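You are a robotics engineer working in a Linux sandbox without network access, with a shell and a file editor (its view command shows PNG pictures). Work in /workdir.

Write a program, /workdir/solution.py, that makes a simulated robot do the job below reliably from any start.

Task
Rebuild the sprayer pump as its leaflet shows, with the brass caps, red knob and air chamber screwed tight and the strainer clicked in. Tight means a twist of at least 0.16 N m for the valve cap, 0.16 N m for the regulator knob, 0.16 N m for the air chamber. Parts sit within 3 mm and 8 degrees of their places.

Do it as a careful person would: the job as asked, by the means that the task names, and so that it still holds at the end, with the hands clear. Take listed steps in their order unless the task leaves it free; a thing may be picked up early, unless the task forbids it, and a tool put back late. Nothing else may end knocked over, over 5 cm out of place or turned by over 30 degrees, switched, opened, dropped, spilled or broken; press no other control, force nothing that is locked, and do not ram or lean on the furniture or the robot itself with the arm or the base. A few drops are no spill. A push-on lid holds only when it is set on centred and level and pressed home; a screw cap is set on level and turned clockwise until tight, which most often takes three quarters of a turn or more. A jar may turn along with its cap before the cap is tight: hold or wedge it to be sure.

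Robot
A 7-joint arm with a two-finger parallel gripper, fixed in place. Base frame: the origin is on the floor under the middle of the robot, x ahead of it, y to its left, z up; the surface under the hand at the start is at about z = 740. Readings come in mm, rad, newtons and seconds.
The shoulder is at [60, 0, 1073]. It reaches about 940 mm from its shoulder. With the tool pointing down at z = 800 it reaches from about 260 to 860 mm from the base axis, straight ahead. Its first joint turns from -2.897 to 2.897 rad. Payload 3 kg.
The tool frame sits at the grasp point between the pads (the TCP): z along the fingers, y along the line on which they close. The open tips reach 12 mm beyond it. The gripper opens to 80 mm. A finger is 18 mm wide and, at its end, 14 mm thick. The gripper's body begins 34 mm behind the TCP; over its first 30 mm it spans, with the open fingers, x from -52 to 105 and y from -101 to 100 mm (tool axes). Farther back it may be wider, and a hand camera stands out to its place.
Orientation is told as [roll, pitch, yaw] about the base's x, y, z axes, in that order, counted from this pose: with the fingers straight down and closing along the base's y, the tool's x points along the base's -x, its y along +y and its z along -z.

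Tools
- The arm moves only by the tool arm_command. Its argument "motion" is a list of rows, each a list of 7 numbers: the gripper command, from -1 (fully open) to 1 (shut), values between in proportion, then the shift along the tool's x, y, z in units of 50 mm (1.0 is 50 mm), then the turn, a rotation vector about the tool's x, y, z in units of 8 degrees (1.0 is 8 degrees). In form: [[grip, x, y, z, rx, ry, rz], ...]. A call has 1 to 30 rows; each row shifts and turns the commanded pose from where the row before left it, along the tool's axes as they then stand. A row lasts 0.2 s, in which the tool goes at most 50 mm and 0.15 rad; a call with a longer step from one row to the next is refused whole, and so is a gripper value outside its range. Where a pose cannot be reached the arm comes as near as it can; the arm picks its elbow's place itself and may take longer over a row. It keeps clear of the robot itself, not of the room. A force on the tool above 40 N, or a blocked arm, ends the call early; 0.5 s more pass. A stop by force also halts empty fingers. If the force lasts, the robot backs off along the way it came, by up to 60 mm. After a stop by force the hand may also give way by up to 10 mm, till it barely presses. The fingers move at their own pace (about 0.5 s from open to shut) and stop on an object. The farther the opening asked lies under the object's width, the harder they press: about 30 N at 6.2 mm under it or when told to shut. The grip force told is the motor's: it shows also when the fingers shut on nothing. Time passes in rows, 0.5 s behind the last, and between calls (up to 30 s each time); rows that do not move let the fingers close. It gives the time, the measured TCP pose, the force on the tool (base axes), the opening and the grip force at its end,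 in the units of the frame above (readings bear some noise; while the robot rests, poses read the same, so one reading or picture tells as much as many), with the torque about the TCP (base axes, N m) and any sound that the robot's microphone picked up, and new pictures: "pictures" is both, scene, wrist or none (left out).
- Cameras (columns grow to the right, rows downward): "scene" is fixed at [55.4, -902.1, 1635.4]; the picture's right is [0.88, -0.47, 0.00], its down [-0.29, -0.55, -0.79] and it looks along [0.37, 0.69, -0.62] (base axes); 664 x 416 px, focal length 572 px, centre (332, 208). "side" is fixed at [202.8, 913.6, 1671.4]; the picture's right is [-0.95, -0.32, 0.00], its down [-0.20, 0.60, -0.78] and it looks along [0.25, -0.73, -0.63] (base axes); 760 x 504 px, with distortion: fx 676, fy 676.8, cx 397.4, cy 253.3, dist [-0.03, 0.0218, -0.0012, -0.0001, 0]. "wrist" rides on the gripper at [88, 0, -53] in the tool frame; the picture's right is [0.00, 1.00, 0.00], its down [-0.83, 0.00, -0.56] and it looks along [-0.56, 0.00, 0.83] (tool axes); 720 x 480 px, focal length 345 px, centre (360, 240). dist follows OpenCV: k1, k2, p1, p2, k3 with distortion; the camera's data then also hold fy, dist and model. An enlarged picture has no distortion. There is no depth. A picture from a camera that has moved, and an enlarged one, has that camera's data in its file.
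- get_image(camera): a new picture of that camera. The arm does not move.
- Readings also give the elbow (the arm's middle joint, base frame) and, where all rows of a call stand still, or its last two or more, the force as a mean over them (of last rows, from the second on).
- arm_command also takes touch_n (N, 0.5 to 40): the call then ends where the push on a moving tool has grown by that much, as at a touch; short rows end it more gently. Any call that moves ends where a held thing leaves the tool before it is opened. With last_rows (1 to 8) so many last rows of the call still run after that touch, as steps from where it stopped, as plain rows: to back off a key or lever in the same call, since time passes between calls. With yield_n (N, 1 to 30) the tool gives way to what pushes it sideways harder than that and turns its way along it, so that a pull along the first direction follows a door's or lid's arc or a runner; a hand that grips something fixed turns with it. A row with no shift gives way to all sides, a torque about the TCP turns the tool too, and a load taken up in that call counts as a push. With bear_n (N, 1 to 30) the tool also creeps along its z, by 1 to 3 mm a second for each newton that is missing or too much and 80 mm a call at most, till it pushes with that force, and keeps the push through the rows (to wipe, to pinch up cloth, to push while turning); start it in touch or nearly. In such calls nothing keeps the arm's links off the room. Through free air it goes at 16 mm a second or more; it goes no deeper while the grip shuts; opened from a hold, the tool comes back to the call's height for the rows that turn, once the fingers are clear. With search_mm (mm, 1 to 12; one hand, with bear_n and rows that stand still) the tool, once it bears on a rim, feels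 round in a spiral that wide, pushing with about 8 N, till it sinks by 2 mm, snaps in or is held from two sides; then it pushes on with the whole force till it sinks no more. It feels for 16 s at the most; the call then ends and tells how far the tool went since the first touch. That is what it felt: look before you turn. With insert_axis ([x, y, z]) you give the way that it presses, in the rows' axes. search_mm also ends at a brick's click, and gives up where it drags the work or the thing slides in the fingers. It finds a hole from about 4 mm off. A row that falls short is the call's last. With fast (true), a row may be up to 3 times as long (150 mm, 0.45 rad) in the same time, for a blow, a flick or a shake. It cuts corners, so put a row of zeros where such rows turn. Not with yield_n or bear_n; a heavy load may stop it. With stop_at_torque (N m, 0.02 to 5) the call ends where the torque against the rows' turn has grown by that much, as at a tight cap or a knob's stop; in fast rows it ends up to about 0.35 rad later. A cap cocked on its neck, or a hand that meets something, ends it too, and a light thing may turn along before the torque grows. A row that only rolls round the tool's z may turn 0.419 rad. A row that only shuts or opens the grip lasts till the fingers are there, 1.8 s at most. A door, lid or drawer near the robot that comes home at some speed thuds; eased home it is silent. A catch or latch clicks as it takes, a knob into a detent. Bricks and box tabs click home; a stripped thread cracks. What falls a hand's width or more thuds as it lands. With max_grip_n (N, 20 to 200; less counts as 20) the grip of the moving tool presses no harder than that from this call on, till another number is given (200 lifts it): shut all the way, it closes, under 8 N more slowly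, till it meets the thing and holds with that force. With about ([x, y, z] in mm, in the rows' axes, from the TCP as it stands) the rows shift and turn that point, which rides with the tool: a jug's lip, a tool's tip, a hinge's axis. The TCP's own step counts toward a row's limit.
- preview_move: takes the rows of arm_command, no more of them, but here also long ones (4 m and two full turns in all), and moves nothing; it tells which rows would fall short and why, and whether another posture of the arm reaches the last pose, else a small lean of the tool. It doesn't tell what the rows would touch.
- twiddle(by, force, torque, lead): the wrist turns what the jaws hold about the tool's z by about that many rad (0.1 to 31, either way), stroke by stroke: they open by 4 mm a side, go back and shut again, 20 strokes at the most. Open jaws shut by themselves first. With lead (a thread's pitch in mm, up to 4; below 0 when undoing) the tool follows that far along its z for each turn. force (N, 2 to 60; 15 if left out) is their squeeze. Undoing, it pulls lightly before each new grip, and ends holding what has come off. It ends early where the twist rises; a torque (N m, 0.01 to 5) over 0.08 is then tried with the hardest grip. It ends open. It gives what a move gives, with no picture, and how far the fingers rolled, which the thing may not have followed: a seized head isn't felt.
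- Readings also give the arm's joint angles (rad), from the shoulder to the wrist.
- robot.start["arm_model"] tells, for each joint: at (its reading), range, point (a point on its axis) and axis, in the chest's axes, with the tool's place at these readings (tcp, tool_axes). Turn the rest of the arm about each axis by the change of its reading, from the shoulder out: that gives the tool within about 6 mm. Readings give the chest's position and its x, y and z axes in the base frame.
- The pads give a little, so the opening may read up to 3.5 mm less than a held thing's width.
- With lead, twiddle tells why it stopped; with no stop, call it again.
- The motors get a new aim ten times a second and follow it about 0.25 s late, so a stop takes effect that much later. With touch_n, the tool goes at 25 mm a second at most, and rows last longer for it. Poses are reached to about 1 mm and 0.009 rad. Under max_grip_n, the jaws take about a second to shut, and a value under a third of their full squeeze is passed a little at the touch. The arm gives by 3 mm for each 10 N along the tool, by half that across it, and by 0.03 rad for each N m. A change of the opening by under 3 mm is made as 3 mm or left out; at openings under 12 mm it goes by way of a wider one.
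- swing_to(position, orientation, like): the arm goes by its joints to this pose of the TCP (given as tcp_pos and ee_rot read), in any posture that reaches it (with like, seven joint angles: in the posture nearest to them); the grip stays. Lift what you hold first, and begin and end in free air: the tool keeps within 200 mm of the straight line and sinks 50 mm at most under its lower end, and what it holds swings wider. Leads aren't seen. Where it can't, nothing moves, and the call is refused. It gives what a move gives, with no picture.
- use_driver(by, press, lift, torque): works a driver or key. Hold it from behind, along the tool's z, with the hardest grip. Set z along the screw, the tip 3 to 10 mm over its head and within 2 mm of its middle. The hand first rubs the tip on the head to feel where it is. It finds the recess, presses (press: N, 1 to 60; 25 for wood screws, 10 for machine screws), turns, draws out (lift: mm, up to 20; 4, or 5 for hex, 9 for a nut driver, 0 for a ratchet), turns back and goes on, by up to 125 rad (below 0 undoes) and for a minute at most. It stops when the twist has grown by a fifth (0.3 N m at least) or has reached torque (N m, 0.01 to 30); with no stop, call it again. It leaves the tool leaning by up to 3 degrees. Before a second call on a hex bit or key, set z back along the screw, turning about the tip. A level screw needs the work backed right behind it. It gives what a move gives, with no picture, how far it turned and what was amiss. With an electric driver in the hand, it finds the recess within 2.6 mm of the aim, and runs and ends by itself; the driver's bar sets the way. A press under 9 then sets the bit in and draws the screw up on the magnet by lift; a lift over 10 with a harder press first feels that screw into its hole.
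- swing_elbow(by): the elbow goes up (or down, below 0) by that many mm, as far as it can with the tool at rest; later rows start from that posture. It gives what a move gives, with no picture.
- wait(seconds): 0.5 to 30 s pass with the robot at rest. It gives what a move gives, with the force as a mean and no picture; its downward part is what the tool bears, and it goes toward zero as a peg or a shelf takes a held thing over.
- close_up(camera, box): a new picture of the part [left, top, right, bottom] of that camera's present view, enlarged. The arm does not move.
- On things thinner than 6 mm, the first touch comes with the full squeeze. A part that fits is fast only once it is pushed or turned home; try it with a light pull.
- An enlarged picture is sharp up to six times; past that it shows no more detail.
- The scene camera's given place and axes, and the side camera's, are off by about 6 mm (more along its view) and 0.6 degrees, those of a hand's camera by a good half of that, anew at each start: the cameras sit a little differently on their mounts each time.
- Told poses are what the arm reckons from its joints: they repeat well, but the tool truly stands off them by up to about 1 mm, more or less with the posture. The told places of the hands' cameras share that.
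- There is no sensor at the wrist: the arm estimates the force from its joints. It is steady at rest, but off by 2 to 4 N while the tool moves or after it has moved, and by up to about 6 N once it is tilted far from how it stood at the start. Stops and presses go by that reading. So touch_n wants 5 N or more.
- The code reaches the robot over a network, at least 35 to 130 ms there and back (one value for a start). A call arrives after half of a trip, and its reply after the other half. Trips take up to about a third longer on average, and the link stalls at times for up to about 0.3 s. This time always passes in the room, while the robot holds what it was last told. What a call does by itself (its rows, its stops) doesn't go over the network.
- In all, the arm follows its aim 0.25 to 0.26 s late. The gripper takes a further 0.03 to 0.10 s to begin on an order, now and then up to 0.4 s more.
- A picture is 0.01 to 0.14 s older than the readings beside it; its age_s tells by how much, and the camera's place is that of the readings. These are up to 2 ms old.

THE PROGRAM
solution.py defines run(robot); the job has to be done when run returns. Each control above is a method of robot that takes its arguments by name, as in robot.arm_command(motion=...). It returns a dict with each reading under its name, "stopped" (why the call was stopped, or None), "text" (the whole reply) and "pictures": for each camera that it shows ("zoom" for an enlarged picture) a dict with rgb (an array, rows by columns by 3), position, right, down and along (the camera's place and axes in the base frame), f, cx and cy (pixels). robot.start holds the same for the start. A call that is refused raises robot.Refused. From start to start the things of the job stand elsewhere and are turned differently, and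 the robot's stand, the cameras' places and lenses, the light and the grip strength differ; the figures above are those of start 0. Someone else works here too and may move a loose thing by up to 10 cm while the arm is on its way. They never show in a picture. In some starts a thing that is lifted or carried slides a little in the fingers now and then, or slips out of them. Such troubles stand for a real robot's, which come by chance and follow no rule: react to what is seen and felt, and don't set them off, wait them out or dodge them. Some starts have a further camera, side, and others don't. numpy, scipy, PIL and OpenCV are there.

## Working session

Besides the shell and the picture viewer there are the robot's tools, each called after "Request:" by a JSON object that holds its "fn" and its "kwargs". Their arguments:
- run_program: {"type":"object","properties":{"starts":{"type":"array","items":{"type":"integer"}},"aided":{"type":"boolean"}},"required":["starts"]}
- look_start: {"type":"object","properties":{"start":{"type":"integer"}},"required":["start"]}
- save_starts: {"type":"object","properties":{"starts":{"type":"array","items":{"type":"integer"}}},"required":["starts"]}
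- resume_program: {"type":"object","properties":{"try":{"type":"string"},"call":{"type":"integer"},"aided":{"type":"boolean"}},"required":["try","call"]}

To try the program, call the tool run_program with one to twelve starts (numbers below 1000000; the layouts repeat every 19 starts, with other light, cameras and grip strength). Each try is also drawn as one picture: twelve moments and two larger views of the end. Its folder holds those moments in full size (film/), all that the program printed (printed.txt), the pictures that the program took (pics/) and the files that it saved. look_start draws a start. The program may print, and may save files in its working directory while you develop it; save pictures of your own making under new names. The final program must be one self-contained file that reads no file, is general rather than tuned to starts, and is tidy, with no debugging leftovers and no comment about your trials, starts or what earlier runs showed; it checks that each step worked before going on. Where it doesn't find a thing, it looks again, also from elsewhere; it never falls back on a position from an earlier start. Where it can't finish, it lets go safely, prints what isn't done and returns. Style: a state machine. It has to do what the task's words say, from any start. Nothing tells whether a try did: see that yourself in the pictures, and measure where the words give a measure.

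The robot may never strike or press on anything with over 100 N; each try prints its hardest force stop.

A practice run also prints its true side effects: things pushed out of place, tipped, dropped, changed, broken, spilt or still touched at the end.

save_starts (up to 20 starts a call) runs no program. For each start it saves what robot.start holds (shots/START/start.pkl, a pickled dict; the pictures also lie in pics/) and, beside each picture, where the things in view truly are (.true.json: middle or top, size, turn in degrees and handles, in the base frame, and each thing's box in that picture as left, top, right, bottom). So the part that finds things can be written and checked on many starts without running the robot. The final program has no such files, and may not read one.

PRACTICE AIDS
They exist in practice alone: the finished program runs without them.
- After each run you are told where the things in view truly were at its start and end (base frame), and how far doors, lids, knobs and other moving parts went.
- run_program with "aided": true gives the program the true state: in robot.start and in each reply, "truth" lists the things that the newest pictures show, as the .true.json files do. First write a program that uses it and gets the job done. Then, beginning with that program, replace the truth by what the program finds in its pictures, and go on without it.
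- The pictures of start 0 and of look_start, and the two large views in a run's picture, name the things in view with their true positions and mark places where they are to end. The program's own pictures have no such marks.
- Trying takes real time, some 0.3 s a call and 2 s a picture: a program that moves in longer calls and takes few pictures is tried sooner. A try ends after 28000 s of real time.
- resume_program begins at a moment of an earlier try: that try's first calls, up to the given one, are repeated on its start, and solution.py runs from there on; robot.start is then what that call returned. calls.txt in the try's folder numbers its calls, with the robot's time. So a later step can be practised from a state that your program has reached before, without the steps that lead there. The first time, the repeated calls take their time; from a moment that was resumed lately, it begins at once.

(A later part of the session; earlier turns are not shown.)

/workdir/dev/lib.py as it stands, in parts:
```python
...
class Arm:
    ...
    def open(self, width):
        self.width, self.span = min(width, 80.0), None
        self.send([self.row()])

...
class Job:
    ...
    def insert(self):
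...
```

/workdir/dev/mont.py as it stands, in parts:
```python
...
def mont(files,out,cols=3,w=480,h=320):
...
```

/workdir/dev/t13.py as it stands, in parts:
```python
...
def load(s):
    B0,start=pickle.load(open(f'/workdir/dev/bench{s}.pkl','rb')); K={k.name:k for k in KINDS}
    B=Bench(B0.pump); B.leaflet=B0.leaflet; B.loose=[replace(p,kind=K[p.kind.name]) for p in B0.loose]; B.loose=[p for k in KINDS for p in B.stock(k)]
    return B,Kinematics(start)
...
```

```bash
cd /workdir; grep -h "check" runs/020_start*/log.txt | cut -c1-140 | awk '{print $3,$5,$6,$7,$8,$9,$10}' | head -90; cat dev/recs.py; cat dev/mont.py
```

```text
seat [1. 0.81 0.81] 0.61 truth([0.0,0.3,-0.4],0) 
seat [1. 0.88 0.85] 0.61 truth([-0.0,0.3,-0.4],0) 
seat [1. 0.83 0.76] 0.62 truth([-0.1,0.3,-0.4],0) 
seat [1. 0.81 0.81] 0.61 truth([-0.1,0.3,-0.4],0) 
seat [1. 0.71 0.89] 0.38 truth([0.0,0.3,-0.4],0) 
seat [1. 0.65 0.79] 0.39 truth([0.0,0.3,-0.4],0) 
seat [1. 0.84 0.89] 0.41 truth([0.0,0.3,-0.4],0) 
ball [1. 1.] 0.38 truth([0.0,0.3,0.0],7)  
ball [0.9 1. ] 0.19 truth([-0.0,1.3,0.0],108) 
ball [1. 1.] 0.17 truth([-0.1,0.3,0.0],36)  
ball [0.88 1. ] 0.09 truth([0.0,0.3,0.0],70) 
ring [1. 1.] 0.29 truth([-0.0,0.3,0.0],0)  
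seat [1. 0.44 0.86] 0.59 truth([-0.0,0.1,-1.1],0) 
seat [1. 0.65 0.76] 0.60 truth([-0.0,0.1,-1.1],0) 
seat [1. 0.35 0.81] 0.61 truth([-0.0,0.1,-1.1],0) 
seat [1. 0.54 0.85] 0.60 truth([-0.0,0.1,-1.1],0) 
seat [1. 0.4 0.81] 0.60 truth([-0.0,0.1,-1.1],0) 
seat [1. 0.62 0.81] 0.59 truth([-0.0,0.1,-1.1],0) 
seat [1. 0.29 0.86] 0.61 truth([-0.0,0.1,-1.1],0) 
seat [1. 0.52 0.81] 0.60 truth([-0.0,0.1,-1.1],0) 
seat [1. 0.31 0.81] 0.61 truth([-0.0,0.1,-1.1],0) 
seat [1. 0.52 0.9 ] 0.60 truth([-0.0,0.1,-1.1],0)
seat [1. 0.27 0.86] 0.61 truth([-0.0,0.1,-1.1],0) 
seat [1. 0.42 0.9 ] 0.59 truth([-0.0,0.1,-1.1],0)
seat [1. 0.35 0.81] 0.62 truth([-0.0,0.1,-1.1],0) 
seat [1. 0.65 0.76] 0.60 truth([-0.0,0.1,-1.1],0) 
seat [1. 0.44 0.81] 0.61 truth([-0.0,0.1,-1.1],0) 
seat [1. 0.5 0.95] 0.58 truth([-0.0,0.1,-1.1],0) 
seat [1. 0.29 0.86] 0.62 truth([-0.0,0.1,-1.1],0) 
seat [1. 0.52 0.85] 0.59 truth([-0.0,0.1,-1.1],0) 
seat [1. 0.71 0.9 ] 0.60 truth([-0.1,0.6,-0.3],0)
seat [1. 1. 0.86] 0.62 truth([-0.1,0.6,-0.3],0) 
seat [1. 0.9 0.86] 0.61 truth([-0.0,0.6,-0.3],0) 
seat [1. 0.71 0.86] 0.60 truth([-0.0,0.6,-0.3],0) 
seat [1. 0.77 0.81] 0.61 truth([-0.0,0.6,-0.3],0) 
seat [1. 0.77 0.86] 0.61 truth([-0.0,0.6,-0.3],0) 
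seat [1. 0.83 0.81] 0.60 truth([-0.0,0.6,-0.3],0) 
seat [1. 0.53 0.95] 0.34 truth([-0.1,0.7,-0.3],0) 
seat [1. 0.61 0.74] 0.38 truth([-0.1,0.7,-0.3],0) 
seat [1. 0.61 0.95] 0.36 truth([-0.1,0.7,-0.3],0) 
seat [1. 0.74 0.74] 0.41 truth([-0.1,0.7,-0.3],0) 
seat [1. 0.58 0.89] 0.35 truth([-0.1,0.7,-0.3],0) 
seat [1. 0.77 0.79] 0.41 truth([-0.1,0.7,-0.3],0) 
seat [1. 0.65 0.89] 0.36 truth([-0.1,0.7,-0.3],0) 
seat [1. 0.61 0.74] 0.39 truth([-0.1,0.7,-0.3],0) 
seat [1. 0.65 0.89] 0.39 truth([-0.1,0.7,-0.3],0) 
seat [1. 0.68 0.74] 0.39 truth([-0.1,0.7,-0.3],0) 
seat [1. 0.74 0.89] 0.39 truth([-0.1,0.7,-0.3],0) 
seat [1. 0.84 0.74] 0.42 truth([-0.1,0.7,-0.3],0) 
seat [1. 0.67 1. ] 0.58 truth([-0.3,0.1,-1.4],0)
seat [1. 0.62 0.85] 0.57 truth([-0.3,0.1,-1.4],0) 
seat [1. 0.73 0.95] 0.57 truth([-0.3,0.1,-1.4],0) 
seat [1. 0.69 0.9 ] 0.58 truth([-0.3,0.1,-1.4],0)
seat [1. 0.67 0.9 ] 0.55 truth([-0.3,0.1,-1.4],0)
seat [1. 0.65 0.9 ] 0.57 truth([-0.3,0.1,-1.4],0)
seat [1. 0.71 1. ] 0.57 truth([-0.3,0.1,-1.4],0)
seat [1. 0.67 0.9 ] 0.57 truth([-0.3,0.1,-1.4],0)
seat [1. 0.69 0.9 ] 0.57 truth([-0.3,0.1,-1.4],0)
seat [1. 0.65 0.9 ] 0.57 truth([-0.3,0.1,-1.4],0)
seat [1. 0.69 0.95] 0.57 truth([-0.3,0.1,-1.4],0) 
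seat [1. 0.69 0.9 ] 0.57 truth([-0.3,0.1,-1.4],0)
seat [1. 0.58 0.86] 0.60 truth([-0.2,-0.2,-0.6],0) 
seat [1. 0.88 0.81] 0.60 truth([-0.2,-0.2,-0.6],0) 
seat [1. 0.77 0.76] 0.61 truth([-0.2,-0.2,-0.6],0) 
seat [1. 0.77 0.86] 0.60 truth([-0.2,-0.2,-0.6],0) 
seat [1. 0.81 0.81] 0.62 truth([-0.2,-0.2,-0.6],0) 
seat [1. 0.77 0.9 ] 0.61 truth([-0.2,-0.2,-0.6],0)
seat [1. 0.94 0.76] 0.61 truth([-0.2,-0.2,-0.6],0) 
seat [1. 0.88 0.86] 0.62 truth([-0.2,-0.2,-0.6],0) 
seat [1. 0.56 0.8 ] 0.41 truth([-0.2,-0.2,-0.6],0)
seat [1. 0.64 0.89] 0.37 truth([-0.2,-0.2,-0.6],0) 
seat [1. 0.48 0.84] 0.38 truth([-0.2,-0.2,-0.6],0) 
seat [1. 0.64 0.95] 0.36 truth([-0.2,-0.2,-0.6],0) 
seat [1. 0.45 0.84] 0.38 truth([-0.2,-0.2,-0.6],0) 
seat [1. 0.58 0.95] 0.35 truth([-0.2,-0.2,-0.6],0) 
seat [1. 0.52 0.85] 0.39 truth([-0.2,-0.2,-0.6],0) 
seat [1. 0.64 0.89] 0.37 truth([-0.2,-0.2,-0.6],0) 
seat [1. 0.71 0.9 ] 0.60 truth([-0.6,0.9,-0.6],0)
seat [1. 0.6 0.81] 0.61 truth([-0.6,0.9,-0.6],0) 
seat [1. 0.65 0.86] 0.60 truth([-0.6,0.9,-0.6],0) 
seat [1. 0.75 0.86] 0.61 truth([-0.6,0.9,-0.6],0) 
seat [1. 0.69 0.9 ] 0.61 truth([-0.6,0.9,-0.6],0)
seat [1. 0.79 0.76] 0.61 truth([-0.6,0.9,-0.6],0) 
seat [1. 0.6 0.9] 0.60 truth([-0.6,0.9,-0.6],0) 
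seat [1. 0.71 0.81] 0.61 truth([-0.6,0.9,-0.6],0) 
seat [1. 0.69 0.9 ] 0.60 truth([-0.6,0.9,-0.6],0)
seat [1. 0.75 0.86] 0.62 truth([-0.6,0.9,-0.6],0) 
seat [1. 0.67 0.9 ] 0.60 truth([-0.6,0.9,-0.6],0)
seat [1. 0.73 0.86] 0.61 truth([-0.6,0.9,-0.6],0) 
seat [1. 0.62 0.9 ] 0.61 truth([-0.6,0.9,-0.6],0)
import sys,pickle,cv2,numpy as np; sys.path.insert(0,'/workdir/dev')
from mont import mont
# recs.py out expr runs...
ims=[]
for d in sys.argv[3:]:
    for r in pickle.load(open(f'/workdir/runs/{d}/rec.pkl','rb'))['rec']:
        k=r['kind'].split()[-1]; w=r['what']
        if eval(sys.argv[2]):
            im=cv2.resize(np.ascontiguousarray(r['pic']['rgb'][...,::-1]),(330,220),interpolation=cv2.INTER_AREA); cv2.putText(im,f"{d[-3:]} {r['n']} {w} {k}",(4,14),0,0.5,(255,255,255),1); ims.append(im)
mont(ims,sys.argv[1],4,330,220)
import sys,cv2,numpy as np
def mont(files,out,cols=3,w=480,h=320):
    ims=[]
    for f in files:
        im=cv2.imread(f) if isinstance(f,str) else f
        im=cv2.resize(im,(w,h),interpolation=cv2.INTER_AREA)
        if isinstance(f,str): cv2.putText(im,f.split('/')[-1][:-4],(4,14),0,0.5,(255,255,255),1)
        ims.append(im)
    while len(ims)%cols: ims.append(ims[0]*0)
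    cv2.imwrite(out,np.vstack([np.hstack(ims[i:i+cols]) for i in range(0,len(ims),cols)]))
if __name__=='__main__':
    mont(sys.argv[4:],sys.argv[1],int(sys.argv[2]),int(sys.argv[3]),int(sys.argv[3])*2//3)
```

```bash
cd /workdir && cut -c1-200 runs/020_start15/log.txt | grep -v "hardest press" | head -150
```

```text
70s #36 seat pre FIT at[737.0,211.0,744.0] m0.96 y0.1 p0.0 fit[0.6,0.4] 1.00 sh1.00 co1.00 truth[0.4,0.4,-0.2]
78s #43 seat over o20.9 fit[-0.5,-0.4] 1.00 sh0.96 co0.96 truth([0.0,0.5,-0.4],0)
78s #44 seat shift [-1.   0.3] 1.00 z816.8 o20.9 F[0.0,1.0,-2.0]
85s #50 seat in high 0.8 z799.5 o20.9 F[-4.0,1.0,2.0]
91s #56 seat check [1.   0.81 0.81] 0.61 truth([0.0,0.3,-0.4],0)
100s #63 seat pre FIT at[513.0,161.0,744.0] m0.94 y0.1 p0.0 fit[-0.1,0.4] 1.00 sh1.00 co1.00 truth[-0.8,0.3,-0.2]
112s #74 seat over o20.4 fit[-0.1,-0.0] 0.98 sh0.94 co1.00 truth([0.0,-0.1,-0.1],0)
112s #75 seat shift [-0.1  0.4] 1.00 z816.1 o20.4 F[0.0,0.0,-3.0]
121s #83 seat in high 0.7 z799.4 o20.4 F[-2.0,1.0,2.0]
128s #89 seat check [1.   0.88 0.85] 0.61 truth([-0.0,0.3,-0.4],0)
138s #96 seat pre FIT at[539.0,313.0,744.0] m0.95 y0.3 p0.0 fit[0.5,0.4] 1.00 sh1.00 co1.00 truth[-0.6,0.5,-0.2]
151s #107 seat over o20.4 fit[0.2,0.7] 0.98 sh0.90 co0.96 truth([-1.0,0.4,1.3],0)
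151s #108 seat shift [1.  0.3] 1.00 z814.8 o20.4 F[-2.0,-1.0,-2.0]
160s #116 seat in high 2.3 z801.0 o20.4 F[-1.0,0.0,-3.0]
  #117 arm_command None {'the tool went since the first touch': [0.1,-0.7,0.0]}
179s #119 seat felt high 0.8 off [ 0.4 -0.7] z799.5 o20.4 F[-8.0,1.0,13.0]
186s #125 seat check [1.   0.83 0.76] 0.62 truth([-0.1,0.3,-0.4],0)
189s #127 seat check [1.   0.81 0.81] 0.61 truth([-0.1,0.3,-0.4],0)
198s #134 seat pre FIT at[621.0,-278.0,744.0] m0.94 y-0.1 p0.0 fit[0.3,0.2] 1.00 sh1.00 co1.00 truth[-0.3,0.7,-0.2]
210s #145 seat over o20.9 fit[-0.2,-0.1] 1.00 sh0.94 co1.00 truth([0.2,0.4,-0.6],0)
210s #146 seat shift [-0.4  0.1] 1.00 z821.7 o20.9 F[-1.0,1.0,-2.0]
219s #154 seat in high 0.7 z807.4 o20.9 F[-4.0,-1.0,5.0]
225s #159 seat check [1.   0.71 0.89] 0.38 truth([0.0,0.3,-0.4],0)
229s #161 seat check [1.   0.65 0.79] 0.39 truth([0.0,0.3,-0.4],0)
!! 161 the valve seat is not home
240s #169 seat poked z806.5 o19.7 F[-2.0,-0.0,1.0]
246s #174 seat check [1.   0.84 0.89] 0.41 truth([0.0,0.3,-0.4],0)
255s #181 ball pre FIT at[596.0,200.0,748.0] m0.82 y-0.1 p0.0 fit[1.3,0.4] 0.55 sh1.00 co0.72 truth[-0.2,0.4,0.3]
268s #192 ball over o14.4 fit[0.0,0.0] 0.00 sh0.00 co0.59 truth([-0.3,0.6,-0.7],1)
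276s #200 ball in high 0.6 z799.3 o14.4 F[-1.0,-1.0,1.0]
283s #206 ball check [1. 1.] 0.38 truth([0.0,0.3,0.0],7)
292s #213 ball pre FIT at[552.0,116.0,748.0] m0.67 y-1.5 p0.0 fit[0.5,-1.4] 0.74 sh1.00 co0.93 truth[0.1,-0.5,0.3]
302s #221 ball over o14.4 fit[0.0,0.0] 0.00 sh0.00 co0.86 truth([0.2,-0.0,-0.7],123)
310s #229 ball in high 0.8 z799.5 o14.6 F[-3.0,1.0,3.0]
317s #235 ball check [0.9 1. ] 0.19 truth([-0.0,1.3,0.0],108)
325s #242 ball pre FIT at[742.0,57.0,748.0] m0.66 y-2.2 p0.0 fit[-0.3,-1.7] 0.64 sh1.00 co0.90 truth[0.1,-0.1,0.3]
334s #249 ball over o14.4 fit[-0.6,-1.0] 0.70 sh0.78 co0.97 truth([0.3,-0.3,-0.5],0)
343s #257 ball in high 1.0 z799.7 o14.4 F[-2.0,1.0,3.0]
349s #263 ball check [1. 1.] 0.17 truth([-0.1,0.3,0.0],36)
374s #271 chamber pre SHIFT at[771.0,-116.0,762.0] m0.80 y0.1 p0.0 fit[1.0,-0.0] 0.80 sh0.96 co0.88 truthNone
385s #280 chamber down o73.2 fit[-1.0,0.4] 0.63 sh0.80 co0.85 truthNone
404s #292 ball pre SHIFT at[821.0,-51.0,748.0] m0.78 y3.2 p0.7 fit[-0.0,0.3] 0.87 sh0.99 co1.00 truth[-1.0,0.6,0.3]
423s #301 ball down o14.6 fit[-0.3,-0.4] 0.76 sh0.98 co1.00 truth([-0.7,-0.3,-1.2],85)
438s #312 ball pre FIT at[480.0,-17.0,748.0] m0.64 y0.1 p0.0 fit[1.4,1.0] 0.51 sh1.00 co0.84 truth[-0.5,0.2,0.3]
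450s #323 ball over o14.4 fit[-0.0,-0.0] 0.00 sh0.70 co0.91 truth([0.3,0.9,-0.2],85)
459s #331 ball in high 1.0 z807.7 o14.4 F[-0.0,3.0,4.0]
465s #337 ball check [0.88 1.  ] 0.09 truth([0.0,0.3,0.0],70)
474s #344 cage pre FIT at[587.0,251.0,751.0] m0.95 y0.1 p0.0 fit[0.4,0.3] 1.00 sh1.00 co1.00 truth[-0.0,0.1,0.2]
486s #355 cage over o20.9 fit[0.1,0.0] 1.00 sh0.25 co1.00 truth([0.2,0.4,-0.7],0)
496s #363 cage in high 0.7 z799.4 o20.9 F[-2.0,1.0,4.0]
504s #369 cage touch 0.2 z805.4 o0.0 F[-1.0,0.0,2.0]
!! 375 the valve cage is not where it was
540s #395 cage pre FIT at[407.0,136.0,751.0] m0.95 y0.1 p0.0 fit[-0.2,0.2] 1.00 sh1.00 co1.00 truth[-0.0,0.6,0.2]
553s #406 cage over o21.1 fit[-0.0,-0.0] 0.45 sh0.02 co0.83 truth([-0.1,0.2,0.2],0)
562s #414 cage in high 12.4 z811.1 o21.1 F[-2.0,2.0,-2.0]
  #415 arm_command stopped in row 3: it sank and bears again,or is held from two sides; the commanded pose is now the measured o {'the tool went since the first touch': [-0.8,-0.5,0.1]}
571s #417 cage felt high 0.8 off [-0.7 -0.5] z799.5 o21.1 F[-3.0,-1.0,5.0]
579s #423 cage touch 0.2 z805.4 o0.0 F[-4.0,-0.0,3.0]
588s #432 cage pre FIT at[473.0,-91.0,751.0] m0.95 y0.1 p0.0 fit[0.1,0.1] 1.00 sh1.00 co1.00 truth[0.1,0.4,0.2]
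596s #439 cage over o20.9 fit[0.0,0.0] 0.00 sh0.00 co0.83 truth([-0.2,0.8,-0.2],0)
603s #444 cage in high 1.0 z799.7 o20.9 F[-2.0,-0.0,4.0]
611s #450 cage touch 0.4 z805.6 o0.0 F[0.0,1.0,2.0]
621s #459 cap pre FIT at[504.0,-131.0,751.0] m0.84 y0.1 p0.0 fit[0.0,-0.0] 0.94 sh1.00 co1.00 truth[-0.3,0.4,0.3]
629s #466 cap over o36.5 fit[0.0,0.1] 0.65 sh0.10 co1.00 truth([0.1,0.6,0.4],0)
637s #472 cap in high 0.4 z797.6 o36.5 F[-2.0,-0.0,1.0]
  #474 twiddle None {'fingers rolled': 17.977}
702s #474 cap twiddle z793.5 o56.6 F[-0.0,-2.0,-3.0]
  #475 twiddle the twist at the wrist rose to the torque asked for {'fingers rolled': 0.82}
726s #475 cap twiddle z793.4 o55.9 F[-0.0,1.0,-4.0]
728s #477 cap tight True z793.4 o35.8 F[-0.0,1.0,-5.0] twist 0.27
738s #484 cap touch 1.1 z809.8 o0.0 F[0.0,-0.0,2.0]
760s #494 cap pre FIT at[784.0,-293.0,751.0] m0.87 y0.1 p0.0 fit[0.1,-0.1] 0.98 sh1.00 co1.00 truth[-0.0,0.4,0.3]
769s #501 cap over o36.5 fit[-0.1,-0.2] 1.00 sh0.12 co1.00 truth([0.6,0.3,-0.3],0)
779s #509 cap in high 0.2 z797.8 o36.5 F[-3.0,0.0,2.0]
  #511 twiddle None {'fingers rolled': 17.628}
842s #511 cap twiddle z793.0 o56.9 F[-1.0,1.0,-3.0]
  #512 twiddle the twist at the wrist rose to the torque asked for {'fingers rolled': 3.438}
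877s #512 cap twiddle z792.4 o55.9 F[-1.0,2.0,-3.0]
879s #514 cap tight True z792.4 o35.8 F[-1.0,1.0,-3.0] twist 0.25
889s #521 cap touch 1.1 z809.8 o0.0 F[-2.0,1.0,2.0]
900s #530 cap pre FIT at[533.0,-279.0,751.0] m0.88 y0.1 p0.0 fit[-0.1,0.3] 0.96 sh1.00 co1.00 truthNone
910s #538 cap over o36.5 fit[-0.3,0.2] 1.00 sh0.50 co1.00 truthNone
920s #546 cap in high 0.1 z797.3 o36.5 F[-6.0,3.0,1.0]
  #548 twiddle None {'fingers rolled': 17.802}
983s #548 cap twiddle z793.0 o56.4 F[0.0,0.0,-3.0]
  #549 twiddle the twist at the wrist rose to the torque asked for {'fingers rolled': 3.211}
1017s #549 cap twiddle z793.1 o56.2 F[-1.0,1.0,-2.0]
1019s #551 cap tight True z793.1 o36.0 F[-1.0,0.0,-2.0] twist 0.21
1029s #558 cap touch 1.1 z809.8 o0.0 F[-3.0,-1.0,-1.0]
1039s #567 plunger pre FIT at[557.0,96.0,754.0] m0.93 y-0.1 p0.0 fit[0.1,0.2] 0.93 sh1.00 co0.98 truth[0.2,-0.2,-0.2]
1050s #578 plunger over o11.3 fit[-0.1,-0.0] 0.40 sh0.48 co0.89 truth([-0.3,0.9,-0.5],0)
1060s #586 plunger in high -0.1 z809.3 o11.3 F[-2.0,1.0,0.0]
1068s #592 plunger touch 0.7 z825.2 o0.0 F[-0.0,2.0,1.0]
1092s #603 spring pre FIT at[717.0,331.0,751.0] m0.75 y0.6 p0.0 fit[-0.1,0.1] 0.68 sh1.00 co0.96 truth[-0.5,-0.1,0.3]
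1102s #610 spring over o20.2 fit[0.0,0.5] 0.63 sh0.88 co0.88 truth([0.2,-0.3,-0.9],0)
1112s #618 spring in high -1.0 z812.7 o20.2 F[-1.0,0.0,1.0]
1120s #624 spring touch 0.1 z828.1 o0.0 F[-1.0,1.0,-1.0]
1132s #634 knob pre FIT at[553.0,30.0,760.0] m0.86 y0.1 p0.0 fit[-0.2,-0.2] 0.89 sh0.83 co1.00 truthNone
1140s #641 knob over o37.9 fit[0.2,-0.0] 1.00 sh0.35 co1.00 truthNone
1152s #649 knob in high 0.3 z816.2 o37.9 F[-4.0,0.0,1.0]
  #651 twiddle None {'fingers rolled': 17.977}
1215s #651 knob twiddle z811.4 o58.1 F[0.0,1.0,-4.0]
  #652 twiddle the twist at the wrist rose to the torque asked for {'fingers rolled': 6.789}
1261s #652 knob twiddle z810.7 o57.6 F[-2.0,-0.0,-2.0]
1264s #654 knob tight True z810.7 o36.7 F[-2.0,-1.0,-3.0] twist 0.21
1273s #661 knob touch 0.7 z834.4 o0.0 F[-2.0,1.0,1.0]
1286s #669 strainer pre STAND at[615.0,-347.0,755.0] m0.80 y-1.2 p-0.1 fit[-0.1,0.0] 0.86 sh1.00 co1.00 truthNone
1299s #679 strainer down o28.8 fit[-0.3,-0.1] 0.89 sh0.98 co1.00 truthNone
1313s #689 strainer pre FIT at[579.0,-368.0,766.0] m0.71 y0.1 p0.0 fit[-0.1,0.1] 0.97 sh1.00 co0.96 truthNone
1326s #700 strainer over o12.5 fit[-0.2,0.2] 0.83 sh0.61 co0.88 truthNone
1337s #708 strainer in high -0.1 z812.7 o12.5 F[-2.0,0.0,3.0]
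  #714 arm_command None {'heard': 'snap'}
1344s #714 strainer pressed snap z811.4 o12.5 F[-8.0,2.0,17.0]
1352s #720 strainer touch 0.5 z830.6 o0.0 F[-2.0,0.0,0.0]
1376s #731 ring pre FIT at[680.0,-235.0,757.0] m0.79 y0.1 p0.0 fit[0.9,0.3] 1.00 sh0.69 co0.75 truth[0.2,0.5,0.3]
1388s #742 ring over o6.0 fit[0.0,-0.5] 0.95 sh0.50 co0.79 truth([0.2,0.4,-0.3],0)
1388s #743 ring shift [-0.7  0.4] 1.00 z812.5 o6.0 F[1.0,2.0,-2.0]
1392s #747 ring in high 0.9 z799.6 o6.0 F[-5.0,1.0,3.0]
1399s #753 ring check [1. 1.] 0.29 truth([-0.0,0.3,0.0],0)
1409s #761 chamber pre STAND at[607.0,-266.0,762.0] m0.70 y1.6 p-0.4 fit[0.2,0.3] 0.84 sh0.89 co0.77 truthNone
1427s #773 chamber down o43.0 fit[-0.4,-0.2] 1.00 sh0.89 co0.78 truthNone
1440s #783 chamber pre FIT at[605.0,-265.0,777.0] m0.95 y0.1 p0.0 fit[0.2,0.3] 0.86 sh1.00 co0.79 truthNone
1454s #795 chamber over o43.9 fit[-0.0,0.1] 0.54 sh0.22 co0.77 truthNone
1463s #803 chamber in high 0.8 z834.0 o43.9 F[-1.0,0.0,-0.0]
  #805 twiddle None {'fingers rolled': 17.628}
1526s #805 chamber twiddle z830.2 o67.0 F[-2.0,1.0,-2.0]
  #806 twiddle the twist at the wrist rose to the torque asked for {'fingers rolled': 3.159}
1562s #806 chamber twiddle z832.9 o66.2 F[-1.0,2.0,-2.0]
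1564s #808 chamber tight True z832.9 o43.2 F[-2.0,2.0,-2.0] twist 0.26
1574s #815 chamber touch 1.6 z866.3 o0.0 F[-3.0,1.0,-0.0]
END 0
```

```bash
cd /workdir && cat src/30_view.py src/35_parts.py | cut -c1-170
```

```text
# ------------------------------------------------------------------------------------ pictures

WOOD_TINT = np.array([0.24, -0.29])     # log(red / green), log(blue / green) of the table's top


class View:
    """A picture with its camera. mount is the camera's shift and turn from its told pose."""

    def __init__(self, picture, mount=np.zeros(6), cast=np.zeros(2)):
        self.picture, self.cast = picture, cast
        self.rgb = np.asarray(picture["rgb"], np.float32)
        self.height, self.width = self.rgb.shape[:2]
        self.f, self.centre = picture["f"], np.array([picture["cx"], picture["cy"]]) - 0.5
        u, _, vt = np.linalg.svd(np.column_stack([picture[key] for key in ("right", "down", "along")]))
        self.told = u @ vt
        self.remount(mount)

    def remount(self, mount):
        self.eye = self.picture["position"] + self.told @ mount[:3]
        self.axes = self.told @ Rotation.from_rotvec(mount[3:]).as_matrix()

    def project(self, points):
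        seen = (points - self.eye) @ self.axes
        return self.centre + self.f * seen[..., :2] / np.maximum(seen[..., 2:], 1.0)

    def rays(self, pixels):
        flat = (np.asarray(pixels, float) - self.centre) / self.f
        return np.concatenate([flat, np.ones_like(flat[..., :1])], axis=-1) @ self.axes.T

    def on_plane(self, pixels, z):
        rays = self.rays(pixels)
        return self.eye + rays * (z - self.eye[2]) / np.minimum(rays[..., 2:], -1e-3)

    def scale(self, point):
        """Pixels to the millimetre at a point."""
        return self.f / max((point - self.eye) @ self.axes[:, 2], 1.0)

    def shows(self, pixels, margin=2.0):
        return np.all((pixels > margin) & (pixels < np.array([self.width, self.height]) - 1 - margin), axis=-1)

    def tints(self, blur=0.8):
        """Redness, blueness (both without the camera's cast) and brightness of each pixel."""
        logs = np.log(cv2.GaussianBlur(self.rgb, (0, 0), blur) + 8.0)
        return logs[..., 0] - logs[..., 1] - self.cast[0], logs[..., 2] - logs[..., 1] - self.cast[1], logs[..., 1]

    def colour_cast(self):
        red, blue, _ = self.tints()
        wood = (abs(red - WOOD_TINT[0]) < 0.13) & (abs(blue - WOOD_TINT[1]) < 0.18)
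        return self.cast + [np.median(red[wood]), np.median(blue[wood])] - WOOD_TINT


def sample(image, pixels):
    return map_coordinates(image, [pixels[..., 1], pixels[..., 0]], order=1, mode="nearest")


def outward(ring):
    """The outward normals of a closed, convex line of pixels."""
    tangents = np.roll(ring, -1, axis=0) - np.roll(ring, 1, axis=0)
    normals = unit(np.column_stack([tangents[:, 1], -tangents[:, 0]]) + 1e-9)
    return normals * np.sign(np.sum((ring - ring.mean(axis=0)) * normals))


def probe(image, pixels, normals, reach, blur, ridge=False):
    """Finds the steepest rise, or the brightest ridge, within reach along each normal.

    Gives the pixels found and their strength, which is 0 where there is no peak within reach.
    """
    step, pad = 0.25, int(12 * blur)
    offsets = np.arange(-int(reach / step) - pad, int(reach / step) + pad + 1) * step
    profiles = sample(image, pixels[:, None] + normals[:, None] * offsets[:, None])
    response = gaussian_filter1d(profiles, blur / step, axis=1, order=1) * blur / step
    if ridge:
        response = -np.gradient(response, axis=1) * blur / step
    response = response[:, pad:-pad]
    best = response.argmax(axis=1)
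    strength = response.max(axis=1) * ((best > 0) & (best < response.shape[1] - 1))
    return pixels + normals * offsets[pad:-pad][best][:, None], strength


# ----------------------------------------------------------------------------------- the parts

def drum(radius, low, high, bevel=0.8):
    return (low, radius - bevel), (low + bevel, radius), (high - bevel, radius), (high, radius - bevel)


def dome(radius, middle, rise, first=0.0):
    return tuple((middle + rise * np.sin(a), radius * np.cos(a)) for a in np.arange(first, 1.51, 0.25))


@dataclass(frozen=True, eq=False)
class Kind:
    """A body of revolution, told from the end that goes into the pump first: its foot."""
    name: str
    count: int
    pieces: tuple           # convex pieces: (colour, profile of (height, radius))
    faces: tuple = ()       # discs on its ends: (colour, height, radius, 1 if they face up, else -1)
    lean: float = 0.0       # how its axis rises when it lies on its side

    @cached_property
    def profile(self):
        return np.concatenate([profile for _, profile in self.pieces])

    @cached_property
    def height(self):
        return self.profile[:, 0].max()

    @cached_property
    def radius(self):
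        return self.profile[:, 1].max()


SEAT = Kind("valve seat", 4, (("blue", drum(11.0, 0.0, 9.0)),), (("any", 9.0, 5.5, 1), ("any", 0.0, 5.5, -1)))
# A ball's edge mirrors the table, so it looks a little smaller than its 16 mm.
BALL = Kind("valve ball", 4, (("steel", ((0.0, 0.1), *dome(7.3, 8.0, 7.3, first=-1.5), (16.0, 0.1))),))
CAGE = Kind("valve cage", 3, (("steel", drum(11.0, 0.0, 22.3)),),
            (("white", 22.3, 10.3, 1), ("dark", 22.4, 4.0, 1), ("white", 0.0, 10.3, -1), ("steel", -0.1, 9.0, -1)))
CAP = Kind("valve cap", 3, (("brass", drum(18.3, 0.0, 22.0)),), (("gleam", 22.0, 17.3, 1),))
PLUNGER = Kind("regulator plunger", 1, (("brass", drum(10.8, 0.0, 10.5)), ("brass", drum(5.9, 9.5, 29.0))),
               (("gleam", 10.5, 10.0, 1), ("gleam", 29.0, 5.0, 1)))
SPRING = Kind("regulator spring", 1, (("steel", drum(10.3, 0.0, 22.0)),), (("hollow", 22.0, 7.5, 1), ("hollow", 0.0, 7.5, -1)))
KNOB = Kind("regulator knob", 1, (("red", drum(18.6, 0.0, 40.0)),))
STRAINER = Kind("strainer", 1, (("mesh", ((0.0, 1.0),) + drum(10.7, 1.6, 22.0)), ("green", drum(14.9, 21.2, 31.4)),
                                ("green", drum(6.5, 30.0, 52.3, bevel=1.4))), lean=0.2)
RING = Kind("sealing ring", 1, (("black", drum(19.9, 0.0, 4.0)),), (("any", 4.0, 15.5, 1),))
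CHAMBER = Kind("air chamber", 1, (("steel", drum(20.8, 0.0, 13.5)),
                                  ("yellow", ((12.7, 21.0), (13.7, 21.9)) + dome(21.9, 59.4, 14.7))))
KINDS = (SEAT, BALL, CAGE, CAP, PLUNGER, SPRING, KNOB, STRAINER, RING, CHAMBER)


@dataclass(eq=False)
class Part:
    kind: Kind
    centre: np.ndarray
    axis: np.ndarray        # from its foot to its top
    match: float = 0.0      # how well it fitted the picture that it was found in, up to 1
    trust: float = 0.0      # the same, weighed by how good a picture of it that was

    @classmethod
    def resting(cls, kind, spot, axis, floor):
        part = cls(kind, np.array(spot, float), np.array(axis, float))
        part.centre[2] += floor - part.bottom
        return part

    def at(self, height):
        """The point of the axis at a height over the foot."""
        return self.centre + self.axis * (height - self.kind.height / 2)

    @property
    def bottom(self):
        heights, radii = self.kind.profile.T
        return self.at(0.0)[2] + np.min(heights * self.axis[2] - radii * np.hypot(*self.axis[:2]))

    @property
    def upright(self):
        return self.axis[2] > 0.9

    @property
    def lying(self):
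        return abs(self.axis[2]) < 0.7

    def rings(self, profile, count=32):
        """Points round the axis, for each (height, radius) of a profile."""
        x, y, z = self.axis
        side = unit(np.array([-z, 0.0, x] if abs(z) > 0.7 else [y, -x, 0.0]))
        spokes = circle(count)[:, :2] @ [side, np.cross(self.axis, side)]
        return np.concatenate([self.at(height) + radius * spokes for height, radius in profile])

    def points(self, count=16):
        return self.rings(self.kind.profile, count)

    def layers(self, eye):
        """The colours and points of its pieces and of the faces turned to an eye, farthest first."""
        eye_height = (eye - self.at(0.0)) @ self.axis
        layers = [((profile[0][0] + profile[-1][0]) / 2, colour, profile) for colour, profile in self.kind.pieces]
        layers += [(height, colour, [(height, radius)]) for colour, height, radius, side in self.kind.faces
                   if (eye_height - height) * side > 0]
        layers.sort(key=lambda layer: -abs(layer[0] - eye_height))
        return [(colour, self.rings(profile, 24)) for _, colour, profile in layers]

    def outline(self, view, spacing=1.0):
        """Points along its outline in a view, their outward normals there and their colours."""
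        shells = [self.rings(profile, 48) for _, profile in self.kind.pieces]
        shells = [points[hull(view.project(points))] for points in shells]
        borders = [view.project(points).astype(np.float32) for points in shells]
        found = []
        for (colour, _), loop, border in zip(self.kind.pieces, shells, borders):
            loop = np.vstack([loop, loop[:1]])
            run = np.r_[0.0, np.cumsum(np.linalg.norm(np.diff(view.project(loop), axis=0), axis=1))]
            stations = np.arange(0.0, run[-1], spacing * view.scale(self.centre))
            points = np.column_stack([np.interp(stations, run, column) for column in loop.T])
            pixels = view.project(points)
            free = [all(other is border or cv2.pointPolygonTest(other, tuple(pixel), False) < 0 for other in borders)
                    for pixel in pixels]
            found.append((points[free], outward(pixels)[free], colour))
        return found


def hull(pixels):
    return cv2.convexHull(pixels.astype(np.float32), returnPoints=False)[:, 0]


def paint(canvas, pixels, value=1):
    """Fills the convex hull of pixels."""
    border = np.clip(pixels[hull(pixels)], -1e6, 1e6)
    cv2.fillConvexPoly(canvas, np.round(border * 16).astype(np.int32), value, shift=4)
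    return canvas
```

```bash
cd /workdir && cat > dev/t14.py <<'E'
import sys,pickle,cv2,numpy as np; sys.path.insert(0,'/workdir/dev')
from mont import mont
from lib import *
ims=[]
for d,idx in (('020_start2',[0,1]),('020_start3',[0,7]),('020_start4',[0,-1]),('020_start6',[0,-1]),('020_start15',[0,4,7,8,9,10,11]),('020_start5',[-1])):
    R=[r for r in pickle.load(open(f'/workdir/runs/{d}/rec.pkl','rb'))['rec'] if r['what']=='check']
    for i in idx:
        r=R[i]; im=np.ascontiguousarray(r['pic']['rgb'][...,::-1]); h,w=im.shape[:2]
        im=cv2.resize(im,(330,int(330*h/w)),interpolation=cv2.INTER_AREA); cv2.putText(im,f"{d[-2:]} {r['n']} {w}x{h}",(4,14),0,0.5,(255,255,255),1); ims.append(im)
mont(ims,'/workdir/dev/m.png',4,330,300)
E
python3 dev/t14.py
```

```text
(no output)
```

View /workdir/dev/m.png

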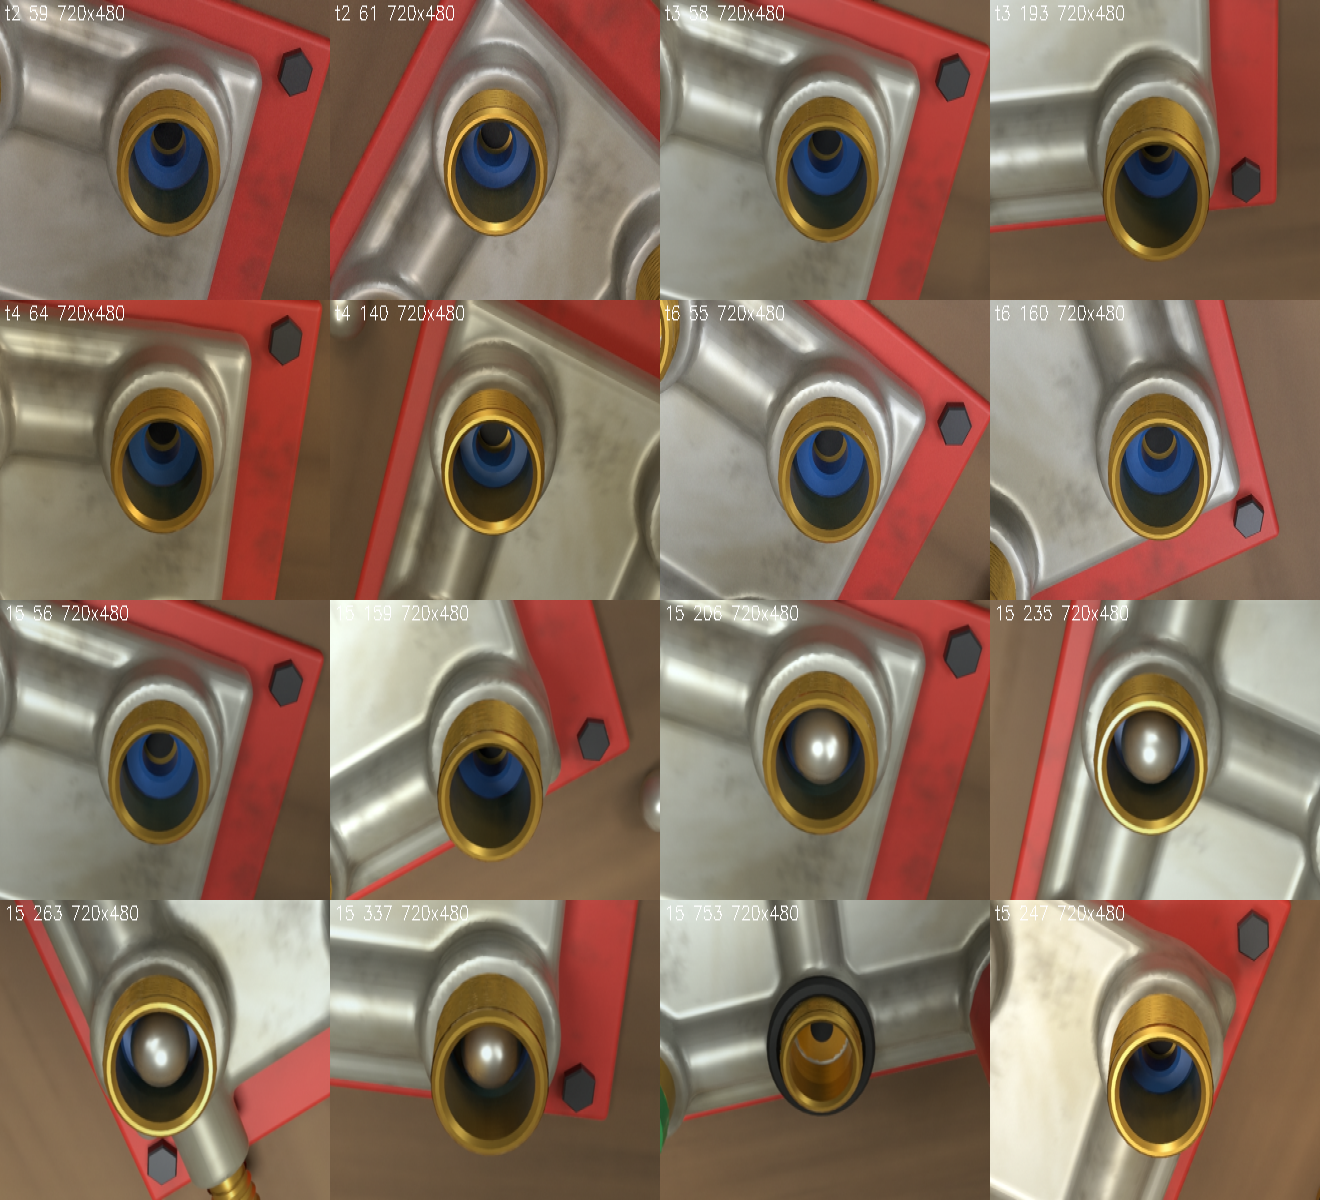

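```bash
cd /workdir && grep -n "poked\|passed its limit" runs/020_start5/log.txt runs/020_start4/log.txt | cut -c1-130 | grep -v '!!' | head -24; awk '$1>=226 && $1<=240' runs/020_start5/trace.txt | cut -c1-150
```

```text
runs/020_start5/log.txt:14:149s #98 seat poked z785.1 o19.9 F[-0.0,-0.0,1.0]
runs/020_start5/log.txt:23:222s #148 seat poked z798.6 o19.6 F[-1.0,0.0,4.0]
runs/020_start5/log.txt:32:283s #197 seat poked z806.4 o19.4 F[-2.0,1.0,5.0]
runs/020_start5/log.txt:37:313s #215 seat poked z794.8 o19.4 F[-3.0,1.0,8.0]
runs/020_start5/log.txt:41:337s #230 seat poked z793.1 o19.4 F[2.0,1.0,2.0]
runs/020_start5/log.txt:42:  #231 arm_command stopped in row 5: the force on the tool passed its limit at 40 N (the readings are f
runs/020_start5/log.txt:44:  #233 arm_command stopped in row 3: the force on the tool passed its limit at 40 N (the readings are f
runs/020_start5/log.txt:46:  #235 arm_command stopped in row 3: the force on the tool passed its limit at 75 N (the readings are f
runs/020_start5/log.txt:48:  #237 arm_command stopped in row 3: the force on the tool passed its limit at 72 N (the readings are f
runs/020_start5/log.txt:50:  #239 arm_command stopped in row 3: the force on the tool passed its limit at 48 N (the readings are f
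runs/020_start4/log.txt:5:  #56 arm_command stopped in row 3: the force on the tool passed its limit at 40 N (the readings are fro
runs/020_start4/log.txt:10:114s #74 seat poked z799.1 o20.2 F[-3.0,1.0,4.0]
runs/020_start4/log.txt:14:134s #86 seat poked z784.6 o20.5 F[-1.0,-0.0,1.0]
runs/020_start4/log.txt:18:154s #99 seat poked z796.3 o20.2 F[-3.0,-0.0,0.0]
runs/020_start4/log.txt:23:181s #115 seat poked z783.7 o20.5 F[-1.0,2.0,-3.0]
runs/020_start4/log.txt:28:211s #133 seat poked z783.5 o20.5 F[1.0,1.0,-3.0]
runs/020_start4/log.txt:33:241s #151 seat poked z783.6 o20.5 F[-3.0,1.0,4.0]
runs/020_start4/log.txt:34:  #152 arm_command stopped in row 4: the force on the tool passed its limit at 40 N (the readings are f
runs/020_start4/log.txt:36:  #154 arm_command stopped in row 3: the force on the tool passed its limit at 40 N (the readings are f
runs/020_start4/log.txt:38:  #156 arm_command stopped in row 3: the force on the tool passed its limit at 60 N (the readings are f
runs/020_start4/log.txt:40:  #158 arm_command stopped in row 2: the force on the tool passed its limit at 49 N (the readings are f
226 329.7 arm_command [] [698.4,-120.4,817.3] [0.002,-0.004,-0.004] o19.6 g0.0 F[0.0,0.1,-0.3] T[-0.08,0.1,0.23] j[-0.27,0.66,0.09,1.82,-0.09,0.67,-0.
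227 330.7 arm_command [] [699.0,-121.4,816.3] [0.002,-0.004,-0.004] o19.6 g0.0 F[0.0,0.6,-0.3] T[-0.12,0.14,0.29] j[-0.28,0.66,0.09,1.81,-0.09,0.67,-0
228 331.7 arm_command [] [697.6,-121.1,817.5] [0.002,-0.004,-0.004] o19.6 g0.0 F[0.2,0.6,0.0] T[-0.19,0.2,0.19] j[-0.28,0.65,0.09,1.82,-0.09,0.67,-0.1
229 335.9 arm_command ['touch_n'] [698.4,-121.1,793.1] [0.0,-0.005,-0.002] o19.4 g0.0 F[2.3,0.7,2.0] T[-0.17,0.25,0.4] j[-0.27,0.7,0.09,1.8,-0.09,0.63
230 336.9 arm_command [] [698.4,-121.1,793.1] [0.0,-0.005,-0.002] o19.4 g0.1 F[2.2,0.8,2.2] T[-0.17,0.23,0.39] j[-0.27,0.7,0.09,1.8,-0.09,0.63,-0.13]
231 338.4 arm_command [] [698.1,-120.9,800.7] [0.006,-0.007,0.003] o19.4 g0.1 F[1.1,0.9,-0.5] T[-0.06,0.28,0.21] j[-0.28,0.69,0.09,1.81,-0.09,0.64,-0.
232 339.4 arm_command [] [698.0,-114.5,800.9] [0.009,-0.005,0.009] o33.1 g0.1 F[-2.0,12.0,1.1] T[-0.05,0.09,0.17] j[-0.27,0.69,0.1,1.81,-0.09,0.64,-0.
233 340.6 arm_command [] [697.8,-113.7,804.2] [0.033,-0.004,0.016] o35.2 g0.1 F[2.6,0.8,-1.1] T[-0.03,-0.08,0.35] j[-0.29,0.68,0.12,1.81,-0.06,0.65,-0
234 341.6 arm_command [] [697.8,-111.2,804.1] [0.03,0.004,0.019] o40.1 g0.0 F[1.2,5.0,0.5] T[0.06,-0.17,0.37] j[-0.28,0.68,0.11,1.81,-0.07,0.66,-0.16]
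235 342.7 arm_command [] [697.6,-110.9,806.0] [0.056,0.002,0.026] o41.2 g0.1 F[2.8,0.2,1.2] T[-0.06,-0.17,0.41] j[-0.3,0.68,0.13,1.81,-0.04,0.67,-0.19
236 344.1 arm_command [] [697.6,-108.5,806.2] [0.054,0.004,0.028] o46.2 g0.1 F[-0.9,4.8,1.8] T[-0.06,0.15,0.23] j[-0.3,0.68,0.13,1.81,-0.04,0.67,-0.19
237 345.3 arm_command [] [697.4,-108.2,807.9] [0.079,0.004,0.037] o47.4 g0.1 F[1.2,-0.4,0.3] T[0.02,-0.3,0.33] j[-0.32,0.68,0.14,1.81,-0.02,0.68,-0.22
238 347.2 arm_command [] [697.0,-105.8,807.9] [0.075,0.004,0.037] o52.4 g0.0 F[-2.4,3.8,1.2] T[-0.05,-0.14,0.14] j[-0.31,0.68,0.14,1.81,-0.03,0.68,-0.
239 348.3 arm_command [] [696.3,-105.3,812.6] [0.086,0.005,0.04] o53.3 g0.0 F[1.3,-0.7,1.4] T[-0.14,0.29,0.13] j[-0.32,0.67,0.15,1.81,-0.02,0.69,-0.22
240 349.4 arm_command [] [696.3,-102.9,810.7] [0.085,0.007,0.04] o58.6 g0.1 F[0.7,3.4,1.5] T[-0.09,0.17,0.31] j[-0.31,0.67,0.15,1.81,-0.02,0.69,-0.22]
```

```bash
cd /workdir && head -9 runs/020_start4/log.txt | cut -c1-260; awk '$1>=46 && $1<=62' runs/020_start4/trace.txt | cut -c1-135; grep -h "in high\|felt high" runs/020_start*/log.txt | grep seat | cut -c1-80
```

```text
68s #35 seat pre FIT at[779.0,38.0,745.0] m0.97 y0.1 p0.0 fit[-0.1,0.2] 1.00 sh1.00 co1.00 truth[0.2,0.2,-1.2]
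80s #46 seat over o20.5 fit[-0.6,-0.3] 1.00 sh0.94 co1.00 truth([-1.1,-0.2,0.1],0)
80s #47 seat shift [-1.1  0.2] 1.00 z816.3 o20.5 F[-1.0,1.0,0.0]
89s #55 seat in high 2.7 z802.4 o20.5 F[-4.0,0.0,3.0]
  #56 arm_command stopped in row 3: the force on the tool passed its limit at 40 N (the readings are from after the stop); the c {'the tool went since the first touch': [-0.3,0.3,-2.2]}
92s #58 seat felt high -0.2 off [-0.8 -0.1] z799.5 o20.5 F[-3.0,1.0,5.0]
98s #64 seat check [1.   0.67 1.  ] 0.58 truth([-0.3,0.1,-1.4],0)
102s #66 seat check [1.   0.62 0.85] 0.57 truth([-0.3,0.1,-1.4],0)
!! 66 the valve seat is not home
48 81.6 arm_command ['touch_n'] [680.2,-96.6,805.8] [0.003,0.004,0.105] o20.5 g34.7 F[-2.2,0.8,1.3] T[-0.17,-0.17,0.18] j[0.26,0.69,-0.
49 82.5 arm_command [] [680.3,-96.6,806.1] [0.003,0.004,0.103] o20.5 g34.5 F[-2.2,0.8,1.2] T[-0.18,-0.16,0.18] j[0.26,0.69,-0.42,1.88,0
50 83.5 arm_command [] [681.6,-96.3,805.9] [0.003,0.004,0.103] o20.5 g34.3 F[-2.6,0.1,0.9] T[-0.17,-0.22,0.15] j[0.26,0.69,-0.42,1.88,0
51 84.5 arm_command [] [680.9,-95.8,806.2] [0.003,0.004,0.105] o20.5 g34.8 F[-2.3,0.2,1.0] T[-0.17,-0.21,0.14] j[0.26,0.69,-0.42,1.88,0
52 85.5 arm_command [] [680.8,-95.8,806.1] [0.003,0.004,0.103] o20.5 g34.2 F[-2.4,0.3,0.8] T[-0.2,-0.22,0.14] j[0.26,0.69,-0.42,1.88,0.
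53 86.4 arm_command [] [680.9,-95.8,806.2] [0.003,0.004,0.103] o20.5 g34.4 F[-2.4,0.3,0.9] T[-0.19,-0.22,0.14] j[0.26,0.69,-0.42,1.88,0
54 87.9 arm_command ['touch_n'] [680.7,-96.0,802.4] [0.003,0.004,0.103] o20.5 g34.6 F[-2.9,0.5,0.9] T[-0.17,-0.32,0.21] j[0.25,0.69,-0.
55 88.8 arm_command [] [680.6,-96.0,802.4] [0.003,0.002,0.105] o20.5 g34.2 F[-3.6,0.5,3.2] T[-0.16,-0.33,0.21] j[0.25,0.69,-0.42,1.88,0
56 90.0 arm_command ['bear_n','search_mm'] [680.0,-96.0,799.5] [0.003,0.004,0.105] o20.5 g34.7 F[-1.7,0.9,1.3] T[-0.26,-0.26,0.16] j[0.
57 90.9 arm_command ['touch_n'] [680.2,-96.1,799.5] [0.002,0.002,0.103] o20.5 g34.3 F[-3.6,1.1,5.6] T[-0.29,-0.27,0.14] j[0.25,0.7,-0.4
58 91.9 arm_command [] [680.2,-96.1,799.5] [0.002,0.002,0.103] o20.5 g33.6 F[-3.4,1.1,5.5] T[-0.3,-0.27,0.14] j[0.25,0.7,-0.42,1.88,0.4
59 92.7 arm_command [] [680.2,-96.1,799.5] [0.003,0.004,0.103] o20.5 g34.1 F[-1.8,0.8,1.4] T[-0.26,-0.27,0.15] j[0.25,0.7,-0.42,1.88,0.
60 93.6 arm_command [] [680.2,-96.1,799.5] [0.003,0.004,0.105] o35.5 g0.0 F[-1.7,0.7,1.1] T[-0.25,-0.27,0.15] j[0.25,0.7,-0.42,1.88,0.4
61 94.6 arm_command [] [680.0,-95.9,812.0] [0.003,0.002,0.103] o35.5 g0.0 F[-1.7,0.1,-0.7] T[-0.09,-0.15,0.0] j[0.26,0.67,-0.43,1.89,0.
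62 96.5 arm_command [] [679.8,-96.8,920.0] [0.003,0.004,0.105] o35.5 g0.1 F[-0.6,2.2,0.0] T[-0.32,-0.14,-0.04] j[0.31,0.47,-0.51,1.9,0.
85s #50 seat in high 0.8 z799.5 o20.9 F[-4.0,1.0,2.0]
121s #83 seat in high 0.7 z799.4 o20.4 F[-2.0,1.0,2.0]
160s #116 seat in high 2.3 z801.0 o20.4 F[-1.0,0.0,-3.0]
179s #119 seat felt high 0.8 off [ 0.4 -0.7] z799.5 o20.4 F[-8.0,1.0,13.0]
219s #154 seat in high 0.7 z807.4 o20.9 F[-4.0,-1.0,5.0]
89s #53 seat in high -0.2 z799.2 o20.5 F[1.0,-2.0,5.0]
90s #52 seat in high 0.5 z799.1 o20.6 F[-3.0,2.0,4.0]
130s #84 seat in high 0.3 z798.9 o20.7 F[-3.0,1.0,5.0]
180s #119 seat in high 0.3 z798.9 o20.6 F[-0.0,-0.0,7.0]
281s #187 seat in high 0.1 z806.7 o20.9 F[-2.0,-1.0,4.0]
89s #55 seat in high 2.7 z802.4 o20.5 F[-4.0,0.0,3.0]
92s #58 seat felt high -0.2 off [-0.8 -0.1] z799.5 o20.5 F[-3.0,1.0,5.0]
88s #52 seat in high 0.9 z799.8 o20.5 F[-3.0,1.0,6.0]
125s #82 seat in high 0.8 z799.7 o20.9 F[-2.0,0.0,7.0]
199s #132 seat in high 0.8 z799.7 o20.6 F[-2.0,1.0,7.0]
260s #181 seat in high 0.8 z807.7 o20.6 F[-3.0,1.0,7.0]
76s #49 seat in high 0.8 z799.7 o20.6 F[-2.0,1.0,5.0]
```

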